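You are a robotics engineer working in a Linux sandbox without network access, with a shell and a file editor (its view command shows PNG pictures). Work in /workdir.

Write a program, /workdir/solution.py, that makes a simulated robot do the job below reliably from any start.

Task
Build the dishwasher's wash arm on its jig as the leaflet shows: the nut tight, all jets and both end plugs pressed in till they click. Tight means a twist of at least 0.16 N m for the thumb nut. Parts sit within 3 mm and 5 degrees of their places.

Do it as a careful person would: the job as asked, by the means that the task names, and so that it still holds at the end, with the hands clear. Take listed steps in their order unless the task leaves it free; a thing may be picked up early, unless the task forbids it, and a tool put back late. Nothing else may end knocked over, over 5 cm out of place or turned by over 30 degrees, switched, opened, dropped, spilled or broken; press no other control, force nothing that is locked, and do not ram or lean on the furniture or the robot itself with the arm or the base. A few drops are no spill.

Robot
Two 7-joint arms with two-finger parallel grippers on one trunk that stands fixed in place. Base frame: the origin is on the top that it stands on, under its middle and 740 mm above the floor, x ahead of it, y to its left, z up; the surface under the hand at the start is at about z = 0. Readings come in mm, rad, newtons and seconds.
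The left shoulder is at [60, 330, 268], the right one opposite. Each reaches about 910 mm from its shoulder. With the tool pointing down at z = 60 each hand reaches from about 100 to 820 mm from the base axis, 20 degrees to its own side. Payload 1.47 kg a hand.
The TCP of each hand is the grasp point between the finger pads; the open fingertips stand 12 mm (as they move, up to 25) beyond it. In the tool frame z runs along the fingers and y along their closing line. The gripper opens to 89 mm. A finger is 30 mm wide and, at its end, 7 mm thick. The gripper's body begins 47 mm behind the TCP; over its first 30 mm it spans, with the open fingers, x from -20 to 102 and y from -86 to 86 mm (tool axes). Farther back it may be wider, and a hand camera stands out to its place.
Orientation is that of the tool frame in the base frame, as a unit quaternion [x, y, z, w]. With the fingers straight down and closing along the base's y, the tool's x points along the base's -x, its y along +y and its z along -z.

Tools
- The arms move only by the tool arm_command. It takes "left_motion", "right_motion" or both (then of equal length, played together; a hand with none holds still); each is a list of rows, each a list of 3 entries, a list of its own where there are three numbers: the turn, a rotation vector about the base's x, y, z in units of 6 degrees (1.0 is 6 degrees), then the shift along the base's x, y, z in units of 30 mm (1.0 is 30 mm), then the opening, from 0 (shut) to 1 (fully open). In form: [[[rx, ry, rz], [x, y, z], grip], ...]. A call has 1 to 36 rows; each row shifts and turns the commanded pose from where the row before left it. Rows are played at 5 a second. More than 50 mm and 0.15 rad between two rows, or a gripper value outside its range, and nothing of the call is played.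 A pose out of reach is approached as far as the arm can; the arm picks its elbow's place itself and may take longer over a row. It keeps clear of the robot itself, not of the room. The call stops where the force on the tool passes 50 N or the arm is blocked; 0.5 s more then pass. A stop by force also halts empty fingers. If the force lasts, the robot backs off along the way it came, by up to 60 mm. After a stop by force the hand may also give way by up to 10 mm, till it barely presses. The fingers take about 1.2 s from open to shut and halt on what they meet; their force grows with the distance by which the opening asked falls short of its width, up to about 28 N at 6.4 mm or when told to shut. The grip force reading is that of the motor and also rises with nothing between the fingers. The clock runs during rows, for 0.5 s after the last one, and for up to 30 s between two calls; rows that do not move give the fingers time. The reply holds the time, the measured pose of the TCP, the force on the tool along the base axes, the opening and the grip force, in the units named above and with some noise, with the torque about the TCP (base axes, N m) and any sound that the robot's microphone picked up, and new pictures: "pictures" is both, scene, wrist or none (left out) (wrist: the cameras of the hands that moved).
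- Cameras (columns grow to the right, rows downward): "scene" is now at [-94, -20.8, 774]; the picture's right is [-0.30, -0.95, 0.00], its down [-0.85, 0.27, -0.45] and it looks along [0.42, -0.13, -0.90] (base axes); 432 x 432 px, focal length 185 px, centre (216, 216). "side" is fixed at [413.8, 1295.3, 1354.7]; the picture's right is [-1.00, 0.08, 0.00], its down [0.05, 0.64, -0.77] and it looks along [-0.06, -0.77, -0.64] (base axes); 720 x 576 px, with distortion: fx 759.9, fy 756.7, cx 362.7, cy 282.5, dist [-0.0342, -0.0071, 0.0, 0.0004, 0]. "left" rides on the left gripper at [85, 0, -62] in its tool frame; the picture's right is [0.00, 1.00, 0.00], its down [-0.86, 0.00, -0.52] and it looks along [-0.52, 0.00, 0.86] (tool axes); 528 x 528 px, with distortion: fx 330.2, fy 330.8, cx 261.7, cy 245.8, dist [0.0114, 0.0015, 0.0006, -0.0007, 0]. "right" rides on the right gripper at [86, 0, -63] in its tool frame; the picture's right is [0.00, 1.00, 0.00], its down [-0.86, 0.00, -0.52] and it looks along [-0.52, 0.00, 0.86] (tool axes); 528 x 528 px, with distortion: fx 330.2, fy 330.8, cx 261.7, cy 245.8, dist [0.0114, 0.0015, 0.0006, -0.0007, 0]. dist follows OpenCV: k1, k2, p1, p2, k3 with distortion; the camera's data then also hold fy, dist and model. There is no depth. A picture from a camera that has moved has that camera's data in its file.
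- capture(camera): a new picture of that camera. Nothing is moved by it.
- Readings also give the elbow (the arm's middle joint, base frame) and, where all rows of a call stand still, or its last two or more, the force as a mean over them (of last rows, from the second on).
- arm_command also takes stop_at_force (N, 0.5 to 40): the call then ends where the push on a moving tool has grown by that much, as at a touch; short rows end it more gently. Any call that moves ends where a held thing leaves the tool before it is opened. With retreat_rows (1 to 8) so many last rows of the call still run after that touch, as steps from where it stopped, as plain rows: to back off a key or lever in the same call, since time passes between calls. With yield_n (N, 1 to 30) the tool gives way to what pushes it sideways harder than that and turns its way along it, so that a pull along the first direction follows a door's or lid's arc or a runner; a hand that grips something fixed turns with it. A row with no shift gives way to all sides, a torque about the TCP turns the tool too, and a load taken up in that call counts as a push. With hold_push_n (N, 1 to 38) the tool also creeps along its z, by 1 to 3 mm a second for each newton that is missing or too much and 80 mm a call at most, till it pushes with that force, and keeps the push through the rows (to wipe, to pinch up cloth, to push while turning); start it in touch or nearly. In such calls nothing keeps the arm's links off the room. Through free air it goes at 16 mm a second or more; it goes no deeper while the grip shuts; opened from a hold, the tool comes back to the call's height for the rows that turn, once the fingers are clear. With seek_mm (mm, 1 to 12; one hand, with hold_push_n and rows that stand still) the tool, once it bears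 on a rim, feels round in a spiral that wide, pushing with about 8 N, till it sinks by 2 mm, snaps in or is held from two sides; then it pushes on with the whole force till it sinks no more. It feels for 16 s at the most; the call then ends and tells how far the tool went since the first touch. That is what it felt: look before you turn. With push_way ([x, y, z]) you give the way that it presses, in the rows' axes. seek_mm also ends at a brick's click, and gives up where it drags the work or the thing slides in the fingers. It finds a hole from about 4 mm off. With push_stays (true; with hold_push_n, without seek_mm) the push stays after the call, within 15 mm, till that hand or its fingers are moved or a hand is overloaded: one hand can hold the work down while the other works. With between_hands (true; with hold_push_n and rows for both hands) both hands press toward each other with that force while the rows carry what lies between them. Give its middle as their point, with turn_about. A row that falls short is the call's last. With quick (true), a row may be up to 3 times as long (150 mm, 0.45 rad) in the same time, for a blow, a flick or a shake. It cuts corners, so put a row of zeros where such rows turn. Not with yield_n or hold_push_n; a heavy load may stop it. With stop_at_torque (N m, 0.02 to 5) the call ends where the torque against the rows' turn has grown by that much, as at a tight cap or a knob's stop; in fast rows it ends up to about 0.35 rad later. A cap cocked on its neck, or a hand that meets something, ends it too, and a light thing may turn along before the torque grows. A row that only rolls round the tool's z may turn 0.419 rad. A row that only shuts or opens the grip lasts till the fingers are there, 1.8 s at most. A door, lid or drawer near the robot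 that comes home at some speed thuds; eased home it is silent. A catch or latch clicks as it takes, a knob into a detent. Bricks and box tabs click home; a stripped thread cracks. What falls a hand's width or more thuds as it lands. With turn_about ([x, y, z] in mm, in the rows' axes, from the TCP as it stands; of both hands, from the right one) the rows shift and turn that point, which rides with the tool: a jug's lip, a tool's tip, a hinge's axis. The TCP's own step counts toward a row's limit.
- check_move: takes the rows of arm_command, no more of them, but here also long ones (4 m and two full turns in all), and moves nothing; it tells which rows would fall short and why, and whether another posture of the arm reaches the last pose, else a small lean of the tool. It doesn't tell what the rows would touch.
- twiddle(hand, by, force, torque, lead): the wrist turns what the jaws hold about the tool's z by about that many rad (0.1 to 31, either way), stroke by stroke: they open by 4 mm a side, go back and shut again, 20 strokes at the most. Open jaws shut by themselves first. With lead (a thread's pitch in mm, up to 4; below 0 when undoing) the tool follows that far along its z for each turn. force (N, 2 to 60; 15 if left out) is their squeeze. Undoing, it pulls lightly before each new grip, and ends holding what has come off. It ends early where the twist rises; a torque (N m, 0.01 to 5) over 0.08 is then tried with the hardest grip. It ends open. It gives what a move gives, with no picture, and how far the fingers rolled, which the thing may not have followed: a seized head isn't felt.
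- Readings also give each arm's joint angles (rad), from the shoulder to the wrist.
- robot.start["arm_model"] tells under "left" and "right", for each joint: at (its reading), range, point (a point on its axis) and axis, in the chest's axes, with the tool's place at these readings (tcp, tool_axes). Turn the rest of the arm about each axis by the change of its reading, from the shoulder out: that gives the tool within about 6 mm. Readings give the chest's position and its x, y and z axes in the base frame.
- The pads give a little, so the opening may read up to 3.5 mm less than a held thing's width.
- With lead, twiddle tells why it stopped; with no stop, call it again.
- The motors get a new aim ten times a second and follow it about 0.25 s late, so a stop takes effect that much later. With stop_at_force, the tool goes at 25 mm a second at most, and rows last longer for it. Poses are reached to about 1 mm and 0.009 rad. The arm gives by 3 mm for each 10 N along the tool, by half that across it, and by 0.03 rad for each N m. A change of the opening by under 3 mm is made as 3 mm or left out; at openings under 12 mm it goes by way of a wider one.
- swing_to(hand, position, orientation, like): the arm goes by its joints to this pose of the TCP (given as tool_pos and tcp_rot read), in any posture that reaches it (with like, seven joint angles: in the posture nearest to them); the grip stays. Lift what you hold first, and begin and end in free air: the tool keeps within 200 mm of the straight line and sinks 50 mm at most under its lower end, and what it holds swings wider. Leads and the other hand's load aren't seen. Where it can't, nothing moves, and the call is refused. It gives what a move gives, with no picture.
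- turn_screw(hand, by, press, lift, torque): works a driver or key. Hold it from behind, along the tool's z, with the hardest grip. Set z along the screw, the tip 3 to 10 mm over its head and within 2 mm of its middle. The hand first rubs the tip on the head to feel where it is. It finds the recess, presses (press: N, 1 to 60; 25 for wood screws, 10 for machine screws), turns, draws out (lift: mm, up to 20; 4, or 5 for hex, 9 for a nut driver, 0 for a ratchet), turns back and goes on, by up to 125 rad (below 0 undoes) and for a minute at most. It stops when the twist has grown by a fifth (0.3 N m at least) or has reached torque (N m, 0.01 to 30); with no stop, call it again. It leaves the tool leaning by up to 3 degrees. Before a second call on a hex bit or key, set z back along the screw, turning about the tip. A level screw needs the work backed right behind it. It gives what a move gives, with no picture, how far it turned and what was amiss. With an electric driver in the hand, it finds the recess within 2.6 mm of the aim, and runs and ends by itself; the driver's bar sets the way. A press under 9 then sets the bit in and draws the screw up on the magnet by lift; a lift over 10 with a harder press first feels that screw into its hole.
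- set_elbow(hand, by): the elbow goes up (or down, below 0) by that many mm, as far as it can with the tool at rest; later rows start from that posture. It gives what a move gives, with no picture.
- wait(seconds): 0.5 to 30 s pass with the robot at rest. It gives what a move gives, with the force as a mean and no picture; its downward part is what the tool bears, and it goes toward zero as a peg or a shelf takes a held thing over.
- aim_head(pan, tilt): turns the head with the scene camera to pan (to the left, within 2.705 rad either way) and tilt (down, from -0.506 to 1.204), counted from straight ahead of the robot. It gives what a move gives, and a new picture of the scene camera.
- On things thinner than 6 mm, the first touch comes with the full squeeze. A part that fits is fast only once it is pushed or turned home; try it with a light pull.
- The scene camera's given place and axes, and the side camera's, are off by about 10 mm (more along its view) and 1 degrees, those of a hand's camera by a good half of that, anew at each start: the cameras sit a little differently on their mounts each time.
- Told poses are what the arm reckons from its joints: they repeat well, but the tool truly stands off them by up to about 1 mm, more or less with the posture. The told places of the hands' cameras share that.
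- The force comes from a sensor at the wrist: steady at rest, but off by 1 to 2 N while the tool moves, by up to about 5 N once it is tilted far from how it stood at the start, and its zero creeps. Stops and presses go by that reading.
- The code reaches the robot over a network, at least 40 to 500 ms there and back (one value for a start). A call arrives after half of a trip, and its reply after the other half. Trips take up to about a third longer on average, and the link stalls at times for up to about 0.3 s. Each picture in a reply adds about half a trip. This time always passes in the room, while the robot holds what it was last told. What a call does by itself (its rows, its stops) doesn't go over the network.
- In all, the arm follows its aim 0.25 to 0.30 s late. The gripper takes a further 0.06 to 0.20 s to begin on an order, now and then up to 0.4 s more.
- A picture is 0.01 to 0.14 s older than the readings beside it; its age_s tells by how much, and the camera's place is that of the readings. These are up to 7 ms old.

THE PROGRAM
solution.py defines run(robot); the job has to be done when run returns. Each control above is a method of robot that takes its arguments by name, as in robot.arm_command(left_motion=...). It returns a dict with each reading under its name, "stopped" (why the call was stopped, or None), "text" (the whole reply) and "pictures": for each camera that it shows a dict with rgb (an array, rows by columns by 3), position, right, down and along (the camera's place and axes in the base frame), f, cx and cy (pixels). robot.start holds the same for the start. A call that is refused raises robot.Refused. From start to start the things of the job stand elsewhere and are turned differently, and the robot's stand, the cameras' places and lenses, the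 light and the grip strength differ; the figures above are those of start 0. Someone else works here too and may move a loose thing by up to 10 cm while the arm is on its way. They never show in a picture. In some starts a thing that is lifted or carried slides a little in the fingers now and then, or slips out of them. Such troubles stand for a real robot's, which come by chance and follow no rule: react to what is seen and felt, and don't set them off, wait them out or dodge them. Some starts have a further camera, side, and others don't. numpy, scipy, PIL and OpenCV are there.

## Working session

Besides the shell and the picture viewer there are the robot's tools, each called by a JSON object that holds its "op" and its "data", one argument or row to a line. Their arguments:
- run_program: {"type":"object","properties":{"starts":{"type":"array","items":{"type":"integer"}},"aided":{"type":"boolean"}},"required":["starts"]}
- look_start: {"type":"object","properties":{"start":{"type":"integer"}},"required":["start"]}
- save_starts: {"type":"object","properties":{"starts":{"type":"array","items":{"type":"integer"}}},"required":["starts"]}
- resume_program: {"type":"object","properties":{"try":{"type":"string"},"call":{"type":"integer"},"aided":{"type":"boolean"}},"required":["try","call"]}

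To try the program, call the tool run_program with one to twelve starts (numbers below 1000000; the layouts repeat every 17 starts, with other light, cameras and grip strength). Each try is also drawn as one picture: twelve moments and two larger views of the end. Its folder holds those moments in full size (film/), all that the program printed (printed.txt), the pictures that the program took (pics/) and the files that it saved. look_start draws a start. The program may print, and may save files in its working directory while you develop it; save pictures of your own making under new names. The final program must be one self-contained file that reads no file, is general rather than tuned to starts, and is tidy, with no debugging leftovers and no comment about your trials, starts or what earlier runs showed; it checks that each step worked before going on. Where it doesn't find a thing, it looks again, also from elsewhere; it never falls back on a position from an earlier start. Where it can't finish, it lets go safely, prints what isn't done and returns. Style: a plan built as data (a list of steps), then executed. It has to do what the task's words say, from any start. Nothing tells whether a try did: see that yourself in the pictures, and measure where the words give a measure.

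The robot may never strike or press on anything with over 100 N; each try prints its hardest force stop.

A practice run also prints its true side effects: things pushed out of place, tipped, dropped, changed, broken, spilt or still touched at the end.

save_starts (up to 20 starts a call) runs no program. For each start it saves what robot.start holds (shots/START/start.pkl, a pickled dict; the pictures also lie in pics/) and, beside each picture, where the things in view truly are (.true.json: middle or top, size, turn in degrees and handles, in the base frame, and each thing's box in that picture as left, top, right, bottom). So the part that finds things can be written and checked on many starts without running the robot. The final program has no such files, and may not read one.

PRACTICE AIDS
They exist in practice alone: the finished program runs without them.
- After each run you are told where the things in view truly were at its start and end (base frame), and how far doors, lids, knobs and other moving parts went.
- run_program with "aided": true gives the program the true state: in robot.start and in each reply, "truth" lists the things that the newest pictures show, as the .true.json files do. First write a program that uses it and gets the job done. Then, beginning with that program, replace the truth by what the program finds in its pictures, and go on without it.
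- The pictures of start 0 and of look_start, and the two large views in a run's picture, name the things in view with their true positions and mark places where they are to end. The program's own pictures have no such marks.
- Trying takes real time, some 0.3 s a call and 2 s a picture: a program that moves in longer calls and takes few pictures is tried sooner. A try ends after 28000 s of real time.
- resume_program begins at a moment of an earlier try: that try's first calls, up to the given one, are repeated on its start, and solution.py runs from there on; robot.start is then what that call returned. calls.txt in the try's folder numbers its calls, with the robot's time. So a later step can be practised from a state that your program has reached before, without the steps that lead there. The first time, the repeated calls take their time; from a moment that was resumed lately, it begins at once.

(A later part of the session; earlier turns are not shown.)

{"op": "run_program", "data": {
  "starts": [44,53,54,57,58,59,60,61],
  "aided": true
}}

```text
start 44: the program ran to its end; ended at 3843 s after 524 calls; force stops 0; side effects: none; picture: runs/022_start44/film.png
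truly, at the start (base frame, mm): wash arm middle [213.0, -230.0, 12.0], turned -93.0 degrees; bearing ring middle [170.0, 29.0, 5.0], turned -56.0 degrees; bearing ring middle [277.0, 16.0, 5.0], turned -149.0 degrees; blue jet middle [249.0, -468.0, 19.0], turned -90.0 degrees; blue jet middle [293.0, -512.0, 19.0], turned -90.0 degrees; blue jet middle [337.0, -468.0, 19.0], turned -90.0 degrees; blue jet middle [337.0, -512.0, 19.0], turned -90.0 degrees; blue jet middle [381.0, -468.0, 19.0], turned -90.0 degrees; blue jet middle [249.0, -512.0, 19.0], turned -90.0 degrees; orange jet middle [293.0, -468.0, 19.0], turned -90.0 degrees; orange jet middle [381.0, -512.0, 19.0], turned -90.0 degrees; end plug middle [426.0, 75.0, 10.0], turned -100.0 degrees; end plug middle [493.0, 64.0, 10.0], turned -92.0 degrees; thumb nut middle [233.0, 81.0, 9.0], turned 56.0 degrees; wash arm leaflet middle [539.0, -221.0, 133.0], turned -90.0 degrees
truly, at the end (base frame, mm): wash arm middle [330.0, -201.0, 51.0], turned -90.0 degrees; bearing ring middle [330.0, -200.0, 68.0], turned -55.0 degrees; blue jet middle [249.0, -468.0, 19.0], turned -90.0 degrees; blue jet middle [293.0, -512.0, 19.0], turned -90.0 degrees; blue jet middle [337.0, -468.0, 19.0], turned -90.0 degrees; blue jet middle [337.0, -512.0, 19.0], turned -90.0 degrees; blue jet middle [381.0, -468.0, 19.0], turned -90.0 degrees; blue jet middle [249.0, -512.0, 19.0], turned -90.0 degrees; orange jet middle [293.0, -468.0, 19.0], turned -90.0 degrees; orange jet middle [381.0, -512.0, 19.0], turned -90.0 degrees; end plug middle [426.0, 75.0, 10.0], turned -100.0 degrees; thumb nut middle [330.0, -199.0, 82.0], turned -42.0 degrees; pan support middle [345.0, 300.0, 31.0], turned -70.0 degrees;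 spill ring middle [345.0, 459.0, 9.0], turned -90.0 degrees; wash arm leaflet middle [539.0, -221.0, 133.0], turned -90.0 degrees; small burner head middle [178.0, 390.0, 13.0], turned 75.0 degrees
thumb nut: the fingers missed the thumb nut
thumb nut: the thumb nut is not where it was
thumb nut: the thumb nut slipped out
thumb nut: the nut is not tight
thumb nut: the nut is not tight
thumb nut: the nut is not tight
thumb nut: the nut is not tight
thumb nut: the nut is not tight
thumb nut: the nut is not tight
thumb nut: the nut is not tight
thumb nut: the nut is not tight
thumb nut: the nut is not tight
thumb nut: the nut is not tight
thumb nut: the nut is not tight
thumb nut: the nut is not tight
Not done: thumb nut, measure the wash arm's holes, find the jets, blue jet at 112 mm, blue jet at 77 mm, blue jet at 42 mm, blue jet at -42 mm, blue jet at -77 mm, blue jet at -112 mm, orange jet at 152 mm, orange jet at -152 mm, end plug at 190 mm, end plug at -190 mm

start 53: the program ran to its end; ended at 327 s after 195 calls; force stops 0; side effects: none; picture: runs/022_start53/film.png
truly, at the start (base frame, mm): wash arm middle [206.0, -242.0, 12.0], turned 85.0 degrees; bearing ring middle [394.0, 52.0, 5.0], turned 98.0 degrees; bearing ring middle [214.0, 38.0, 5.0], turned -173.0 degrees; blue jet middle [299.0, -518.0, 19.0], turned -90.0 degrees; blue jet middle [343.0, -562.0, 19.0], turned -90.0 degrees; blue jet middle [387.0, -518.0, 19.0], turned -90.0 degrees; blue jet middle [387.0, -562.0, 19.0], turned -90.0 degrees; blue jet middle [431.0, -518.0, 19.0], turned -90.0 degrees; blue jet middle [299.0, -562.0, 19.0], turned -90.0 degrees; orange jet middle [343.0, -518.0, 19.0], turned -90.0 degrees; orange jet middle [431.0, -562.0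, 19.0], turned -90.0 degrees; end plug middle [535.0, -31.0, 10.0], turned -146.0 degrees; end plug middle [445.0, 15.0, 10.0], turned -99.0 degrees; thumb nut middle [292.0, -71.0, 9.0], turned -148.0 degrees; pan support middle [395.0, 250.0, 31.0], turned -70.0 degrees; wash arm leaflet middle [586.0, -311.0, 133.0], turned -92.0 degrees
truly, at the end (base frame, mm): wash arm middle [278.0, -246.0, 22.0], turned 88.0 degrees; bearing ring middle [380.0, -251.0, 35.0], turned 97.0 degrees; bearing ring middle [214.0, 38.0, 5.0], turned -173.0 degrees; blue jet middle [299.0, -518.0, 19.0], turned -90.0 degrees; blue jet middle [343.0, -562.0, 19.0], turned -90.0 degrees; blue jet middle [387.0, -518.0, 19.0], turned -90.0 degrees; blue jet middle [387.0, -562.0, 19.0], turned -90.0 degrees; blue jet middle [431.0, -518.0, 19.0], turned -90.0 degrees; blue jet middle [299.0, -562.0, 19.0], turned -90.0 degrees; orange jet middle [343.0, -518.0, 19.0], turned -90.0 degrees; orange jet middle [431.0, -562.0, 19.0], turned -90.0 degrees; end plug middle [535.0, -31.0, 10.0], turned -146.0 degrees; end plug middle [445.0, 15.0, 10.0], turned -99.0 degrees; thumb nut middle [291.0, -70.0, 9.0], turned -148.0 degrees; spill ring middle [395.0, 409.0, 9.0], turned -90.0 degrees; wash arm leaflet middle [586.0, -311.0, 133.0], turned -92.0 degrees
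wash arm: the wash arm slipped out
wash arm: the wash arm slipped out
wash arm: a wash arm is nowhere to be seen
Not done: wash arm, upper ring, thumb nut, measure the wash arm's holes, find the jets, blue jet at 112 mm, blue jet at 77 mm, blue jet at 42 mm, blue jet at -42 mm, blue jet at -77 mm, blue jet at -112 mm, orange jet at 152 mm, orange jet at -152 mm, end plug at 190 mm, end plug at -190 mm

start 54: the program ran to its end; ended at 1192 s after 653 calls; force stops 0; side effects: none; picture: runs/022_start54/film.png
truly, at the start (base frame, mm): wash arm middle [185.0, -208.0, 12.0], turned -92.0 degrees; bearing ring middle [384.0, -34.0, 5.0], turned -64.0 degrees; bearing ring middle [195.0, 75.0, 5.0], turned -50.0 degrees; blue jet middle [249.0, -468.0, 19.0], turned -90.0 degrees; blue jet middle [293.0, -512.0, 19.0], turned -90.0 degrees; blue jet middle [337.0, -468.0, 19.0], turned -90.0 degrees; blue jet middle [337.0, -512.0, 19.0], turned -90.0 degrees; blue jet middle [381.0, -468.0, 19.0], turned -90.0 degrees; blue jet middle [249.0, -512.0, 19.0], turned -90.0 degrees; orange jet middle [293.0, -468.0, 19.0], turned -90.0 degrees; orange jet middle [381.0, -512.0, 19.0], turned -90.0 degrees; end plug middle [273.0, -52.0, 10.0], turned -88.0 degrees; end plug middle [346.0, 171.0, 10.0], turned -48.0 degrees; thumb nut middle [481.0, 129.0, 9.0], turned -20.0 degrees; wash arm leaflet middle [545.0, -186.0, 133.0], turned -87.0 degrees
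truly, at the end (base frame, mm): wash arm middle [330.0, -199.0, 51.0], turned -90.0 degrees; bearing ring middle [330.0, -199.0, 68.0], turned -50.0 degrees; blue jet middle [331.0, -276.0, 66.0], turned -89.0 degrees; blue jet middle [330.0, -241.0, 66.0], turned -29.0 degrees; blue jet middle [331.0, -311.0, 66.0], turned -89.0 degrees; orange jet middle [331.0, -351.0, 66.0], turned -89.0 degrees; end plug middle [329.0, -5.0, 51.0], turned -179.0 degrees; end plug middle [331.0, -394.0, 51.0], turned -178.0 degrees; thumb nut middle [330.0, -200.0, 82.0], turned 1.0 degrees; pan support middle [345.0, 300.0, 31.0], turned -70.0 degrees; spill ring middle [345.0, 459.0, 9.0], turned -90.0 degrees; small burner head middle [178.0, 390.0, 13.0], turned 75.0 degrees; large burner cap middle [178.0, 480.0, 8.0], turned -90.0 degrees; wash arm leaflet middle [545.0, -186.0, 133.0], turned -87.0 degrees
end plug at 190 mm: the end plug slipped out
end plug at 190 mm: the end plug slipped out
end plug at -190 mm: the end plug slipped out
The wash arm is built.

start 57: the program ran to its end; ended at 625 s after 680 calls; force stops 0; side effects: none; picture: runs/022_start57/film.png
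truly, at the start (base frame, mm): wash arm middle [284.0, -246.0, 12.0], turned -94.0 degrees; bearing ring middle [236.0, 88.0, 5.0], turned 103.0 degrees; bearing ring middle [181.0, -190.0, 5.0], turned -8.0 degrees; blue jet middle [299.0, -518.0, 19.0], turned -90.0 degrees; blue jet middle [343.0, -562.0, 19.0], turned -90.0 degrees; blue jet middle [387.0, -518.0, 19.0], turned -90.0 degrees; blue jet middle [387.0, -562.0, 19.0], turned -90.0 degrees; blue jet middle [431.0, -518.0, 19.0], turned -90.0 degrees; blue jet middle [299.0, -562.0, 19.0], turned -90.0 degrees; orange jet middle [343.0, -518.0, 19.0], turned -90.0 degrees; orange jet middle [431.0, -562.0, 19.0], turned -90.0 degrees; end plug middle [391.0, -53.0, 10.0], turned -105.0 degrees; end plug middle [473.0, -39.0, 10.0], turned -79.0 degrees; thumb nut middle [464.0, -180.0, 9.0], turned 62.0 degrees; wash arm leaflet middle [616.0, -276.0, 133.0], turned -87.0 degrees; pan support middle [395.0, 250.0, 31.0], turned -70.0 degrees
truly, at the end (base frame, mm): wash arm middle [291.0, -247.0, 12.0], turned -95.0 degrees; bearing ring middle [236.0, 88.0, 5.0], turned 103.0 degrees; bearing ring middle [380.0, -250.0, 35.0], turned -11.0 degrees; blue jet middle [299.0, -518.0, 19.0], turned -90.0 degrees; blue jet middle [343.0, -562.0, 19.0], turned -90.0 degrees; blue jet middle [387.0, -518.0, 19.0], turned -90.0 degrees; blue jet middle [387.0, -562.0, 19.0], turned -90.0 degrees; blue jet middle [431.0, -518.0, 19.0], turned -90.0 degrees; blue jet middle [299.0, -562.0, 19.0], turned -90.0 degrees; orange jet middle [343.0, -518.0, 19.0], turned -90.0 degrees; orange jet middle [431.0, -562.0, 19.0], turned -90.0 degrees; end plug middle [320.0, 30.0, 10.0], turned -121.0 degrees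; end plug middle [473.0, -39.0, 10.0], turned -79.0 degrees; thumb nut middle [419.0, 29.0, 9.0], turned 62.0 degrees; spill ring middle [395.0, 409.0, 9.0], turned -90.0 degrees; pan support middle [395.0, 250.0, 31.0], turned -70.0 degrees
wash arm: the wash arm slipped out
wash arm: the wash arm is out of reach
wash arm: the wash arm is out of reach
wash arm: the wash arm is out of reach
wash arm: the wash arm is out of reach
wash arm: the wash arm is out of reach
wash arm: the wash arm is out of reach
wash arm: the wash arm is out of reach
wash arm: the wash arm is out of reach
wash arm: the wash arm is out of reach
wash arm: the wash arm is out of reach
wash arm: the wash arm is out of reach
wash arm: the wash arm is out of reach
wash arm: the wash arm is out of reach
wash arm: the wash arm is out of reach
Not done: wash arm, upper ring, thumb nut, measure the wash arm's holes, find the jets, blue jet at 112 mm, blue jet at 77 mm, blue jet at 42 mm, blue jet at -42 mm, blue jet at -77 mm, blue jet at -112 mm, orange jet at 152 mm, orange jet at -152 mm, end plug at 190 mm, end plug at -190 mm

start 58: the program ran to its end; ended at 280 s after 199 calls; force stops 0; side effects: none; picture: runs/022_start58/film.png
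truly, at the start (base frame, mm): wash arm middle [237.0, -280.0, 12.0], turned -75.0 degrees; bearing ring middle [225.0, 87.0, 5.0], turned 124.0 degrees; bearing ring middle [355.0, 31.0, 5.0], turned -166.0 degrees; blue jet middle [299.0, -518.0, 19.0], turned -90.0 degrees; blue jet middle [343.0, -562.0, 19.0], turned -90.0 degrees; blue jet middle [387.0, -518.0, 19.0], turned -90.0 degrees; blue jet middle [387.0, -562.0, 19.0], turned -90.0 degrees; blue jet middle [431.0, -518.0, 19.0], turned -90.0 degrees; blue jet middle [299.0, -562.0, 19.0], turned -90.0 degrees; orange jet middle [343.0, -518.0, 19.0], turned -90.0 degrees; orange jet middle [431.0, -562.0, 19.0], turned -90.0 degrees; end plug middle [396.0, -62.0, 10.0], turned -151.0 degrees; end plug middle [435.0, -1.0, 10.0], turned -91.0 degrees; thumb nut middle [266.0, 8.0, 9.0], turned 150.0 degrees; wash arm leaflet middle [585.0, -182.0, 133.0], turned -92.0 degrees; pan support middle [395.0, 250.0, 31.0], turned -70.0 degrees
truly, at the end (base frame, mm): wash arm middle [267.0, -260.0, 27.0], turned -89.0 degrees; bearing ring middle [225.0, 87.0, 5.0], turned 124.0 degrees; bearing ring middle [380.0, -250.0, 35.0], turned -135.0 degrees; blue jet middle [299.0, -518.0, 19.0], turned -90.0 degrees; blue jet middle [343.0, -562.0, 19.0], turned -90.0 degrees; blue jet middle [387.0, -518.0, 19.0], turned -90.0 degrees; blue jet middle [387.0, -562.0, 19.0], turned -90.0 degrees; blue jet middle [431.0, -518.0, 19.0], turned -90.0 degrees; blue jet middle [299.0, -562.0, 19.0], turned -90.0 degrees; orange jet middle [343.0, -518.0, 19.0], turned -90.0 degrees; orange jet middle [431.0, -562.0, 19.0], turned -90.0 degrees; end plug middle [413.0, 40.0, 10.0], turned -126.0 degrees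; end plug middle [435.0, -1.0, 10.0], turned -91.0 degrees; thumb nut middle [266.0, 8.0, 9.0], turned 150.0 degrees; spill ring middle [395.0, 409.0, 9.0], turned -90.0 degrees; pan support middle [395.0, 250.0, 31.0], turned -70.0 degrees
clear the way for the wash arm: the end plug slipped out
wash arm: the wash arm slipped out
wash arm: a wash arm is nowhere to be seen
Not done: wash arm, upper ring, thumb nut, measure the wash arm's holes, find the jets, blue jet at 112 mm, blue jet at 77 mm, blue jet at 42 mm, blue jet at -42 mm, blue jet at -77 mm, blue jet at -112 mm, orange jet at 152 mm, orange jet at -152 mm, end plug at 190 mm, end plug at -190 mm

start 59: the program ran to its end; ended at 569 s after 416 calls; force stops 0; side effects: none; picture: runs/022_start59/film.png
truly, at the start (base frame, mm): wash arm middle [232.0, -283.0, 12.0], turned -103.0 degrees; bearing ring middle [336.0, 124.0, 5.0], turned 146.0 degrees; bearing ring middle [106.0, -50.0, 5.0], turned 63.0 degrees; blue jet middle [299.0, -518.0, 19.0], turned -90.0 degrees; blue jet middle [343.0, -562.0, 19.0], turned -90.0 degrees; blue jet middle [387.0, -518.0, 19.0], turned -90.0 degrees; blue jet middle [387.0, -562.0, 19.0], turned -90.0 degrees; blue jet middle [431.0, -518.0, 19.0], turned -90.0 degrees; blue jet middle [299.0, -562.0, 19.0], turned -90.0 degrees; orange jet middle [343.0, -518.0, 19.0], turned -90.0 degrees; orange jet middle [431.0, -562.0, 19.0], turned -90.0 degrees; end plug middle [443.0, 28.0, 10.0], turned -96.0 degrees; end plug middle [552.0, 94.0, 10.0], turned -79.0 degrees; thumb nut middle [453.0, -120.0, 9.0], turned 103.0 degrees; wash arm leaflet middle [608.0, -297.0, 133.0], turned -87.0 degrees; pan support middle [395.0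, 250.0, 31.0], turned -70.0 degrees
truly, at the end (base frame, mm): wash arm middle [309.0, -250.0, 12.0], turned -94.0 degrees; bearing ring middle [336.0, 124.0, 5.0], turned 146.0 degrees; bearing ring middle [380.0, -251.0, 35.0], turned 56.0 degrees; blue jet middle [299.0, -518.0, 19.0], turned -90.0 degrees; blue jet middle [343.0, -562.0, 19.0], turned -90.0 degrees; blue jet middle [387.0, -518.0, 19.0], turned -90.0 degrees; blue jet middle [387.0, -562.0, 19.0], turned -90.0 degrees; blue jet middle [431.0, -518.0, 19.0], turned -90.0 degrees; blue jet middle [299.0, -562.0, 19.0], turned -90.0 degrees; orange jet middle [343.0, -518.0, 19.0], turned -90.0 degrees; orange jet middle [431.0, -562.0, 19.0], turned -90.0 degrees; end plug middle [443.0, 28.0, 10.0], turned -96.0 degrees; end plug middle [552.0, 94.0, 10.0], turned -79.0 degrees; thumb nut middle [453.0, -120.0, 9.0], turned 103.0 degrees; spill ring middle [395.0, 409.0, 9.0], turned -90.0 degrees; wash arm leaflet middle [608.0, -297.0, 133.0], turned -87.0 degrees
wash arm: the wash arm slipped out
wash arm: the wash arm is out of reach
wash arm: the wash arm is out of reach
wash arm: the wash arm is out of reach
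wash arm: the wash arm is out of reach
wash arm: the wash arm is out of reach
wash arm: the wash arm is out of reach
wash arm: the wash arm is out of reach
wash arm: the wash arm is out of reach
wash arm: the wash arm is out of reach
wash arm: the wash arm is out of reach
wash arm: the wash arm is out of reach
wash arm: the wash arm is out of reach
wash arm: the wash arm is out of reach
wash arm: the wash arm is out of reach
Not done: wash arm, upper ring, thumb nut, measure the wash arm's holes, find the jets, blue jet at 112 mm, blue jet at 77 mm, blue jet at 42 mm, blue jet at -42 mm, blue jet at -77 mm, blue jet at -112 mm, orange jet at 152 mm, orange jet at -152 mm, end plug at 190 mm, end plug at -190 mm

start 60: the program ran to its end; ended at 915 s after 604 calls; force stops 0; side effects: none; picture: runs/022_start60/film.png
truly, at the start (base frame, mm): wash arm middle [268.0, -238.0, 12.0], turned -81.0 degrees; bearing ring middle [416.0, 47.0, 5.0], turned -102.0 degrees; bearing ring middle [240.0, 2.0, 5.0], turned 35.0 degrees; blue jet middle [299.0, -468.0, 19.0], turned -90.0 degrees; blue jet middle [343.0, -512.0, 19.0], turned -90.0 degrees; blue jet middle [387.0, -468.0, 19.0], turned -90.0 degrees; blue jet middle [387.0, -512.0, 19.0], turned -90.0 degrees; blue jet middle [431.0, -468.0, 19.0], turned -90.0 degrees; blue jet middle [299.0, -512.0, 19.0], turned -90.0 degrees; orange jet middle [343.0, -468.0, 19.0], turned -90.0 degrees; orange jet middle [431.0, -512.0, 19.0], turned -90.0 degrees; end plug middle [400.0, -20.0, 10.0], turned -104.0 degrees; end plug middle [420.0, 160.0, 10.0], turned -25.0 degrees; thumb nut middle [649.0, 71.0, 9.0], turned -114.0 degrees; wash arm leaflet middle [581.0, -251.0, 133.0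], turned -92.0 degrees
truly, at the end (base frame, mm): wash arm middle [380.0, -199.0, 51.0], turned -90.0 degrees; bearing ring middle [380.0, -200.0, 35.0], turned -102.0 degrees; bearing ring middle [380.0, -200.0, 68.0], turned 14.0 degrees; blue jet middle [380.0, -157.0, 66.0], turned 1.0 degrees; blue jet middle [379.0, -87.0, 66.0], turned 158.0 degrees; blue jet middle [380.0, -311.0, 66.0], turned -89.0 degrees; orange jet middle [379.0, -47.0, 66.0], turned -89.0 degrees; orange jet middle [381.0, -351.0, 66.0], turned -72.0 degrees; end plug middle [379.0, -5.0, 51.0], turned -180.0 degrees; end plug middle [381.0, -394.0, 51.0], turned 0.0 degrees; thumb nut middle [380.0, -200.0, 82.0], turned -62.0 degrees; pan support middle [395.0, 300.0, 31.0], turned -70.0 degrees; spill ring middle [395.0, 459.0, 9.0], turned -90.0 degrees; small burner head middle [228.0, 390.0, 13.0], turned 75.0 degrees; wash arm leaflet middle [581.0, -251.0, 133.0], turned -92.0 degrees; large burner cap middle [228.0, 480.0, 8.0], turned -90.0 degrees
lower ring: the bearing ring slipped out
wash arm: the wash arm slipped out
upper ring: the bearing ring is not where it was
upper ring: the bearing ring slipped out
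The wash arm is built.

start 61: the program ran to its end; ended at 986 s after 612 calls; force stops 0; side effects: none; picture: runs/022_start61/film.png
truly, at the start (base frame, mm): wash arm middle [213.0, -230.0, 12.0], turned -93.0 degrees; bearing ring middle [170.0, 29.0, 5.0], turned -56.0 degrees; bearing ring middle [277.0, 16.0, 5.0], turned -149.0 degrees; blue jet middle [249.0, -468.0, 19.0], turned -90.0 degrees; blue jet middle [293.0, -512.0, 19.0], turned -90.0 degrees; blue jet middle [337.0, -468.0, 19.0], turned -90.0 degrees; blue jet middle [337.0, -512.0, 19.0], turned -90.0 degrees; blue jet middle [381.0, -468.0, 19.0], turned -90.0 degrees; blue jet middle [249.0, -512.0, 19.0], turned -90.0 degrees; orange jet middle [293.0, -468.0, 19.0], turned -90.0 degrees; orange jet middle [381.0, -512.0, 19.0], turned -90.0 degrees; end plug middle [426.0, 75.0, 10.0], turned -100.0 degrees; end plug middle [493.0, 64.0, 10.0], turned -92.0 degrees; thumb nut middle [233.0, 81.0, 9.0], turned 56.0 degrees; wash arm leaflet middle [539.0, -221.0, 133.0], turned -90.0 degrees; pan support middle [345.0, 300.0, 31.0], turned -70.0 degrees
truly, at the end (base frame, mm): wash arm middle [330.0, -199.0, 51.0], turned -90.0 degrees; bearing ring middle [330.0, -200.0, 68.0], turned -55.0 degrees; bearing ring middle [330.0, -200.0, 35.0], turned -150.0 degrees; blue jet middle [330.0, -157.0, 66.0], turned 0.0 degrees; blue jet middle [329.0, -276.0, 66.0], turned -90.0 degrees; blue jet middle [331.0, -87.0, 66.0], turned 180.0 degrees; blue jet middle [330.0, -241.0, 66.0], turned 16.0 degrees; blue jet middle [329.0, -311.0, 66.0], turned -91.0 degrees; orange jet middle [331.0, -47.0, 66.0], turned -91.0 degrees; orange jet middle [329.0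, -351.0, 66.0], turned -91.0 degrees; end plug middle [331.0, -5.0, 51.0], turned 179.0 degrees; end plug middle [329.0, -394.0, 51.0], turned 0.0 degrees; thumb nut middle [330.0, -200.0, 82.0], turned 60.0 degrees; pan support middle [345.0, 300.0, 31.0], turned -70.0 degrees; spill ring middle [345.0, 459.0, 9.0], turned -90.0 degrees; wash arm leaflet middle [539.0, -221.0, 133.0], turned -90.0 degrees
blue jet at 77 mm: the blue jet slipped out
blue jet at 77 mm: the blue jet has moved
blue jet at -42 mm: the blue jet slipped out
blue jet at -42 mm: the blue jet slipped out
The wash arm is built.
```

```bash
cd /workdir && wc -l dev/p*.py && ls
```

```text
  302 dev/p1.py
  227 dev/p2.py
  466 dev/p3.py
  810 dev/p4.py
   10 dev/pecks.py
 1815 total
dev
lc.sh
lg.sh
mk.sh
mont.py
pics
pv.py
pv2.py
runs
shots
solution.py
start0
summ.py
v
```

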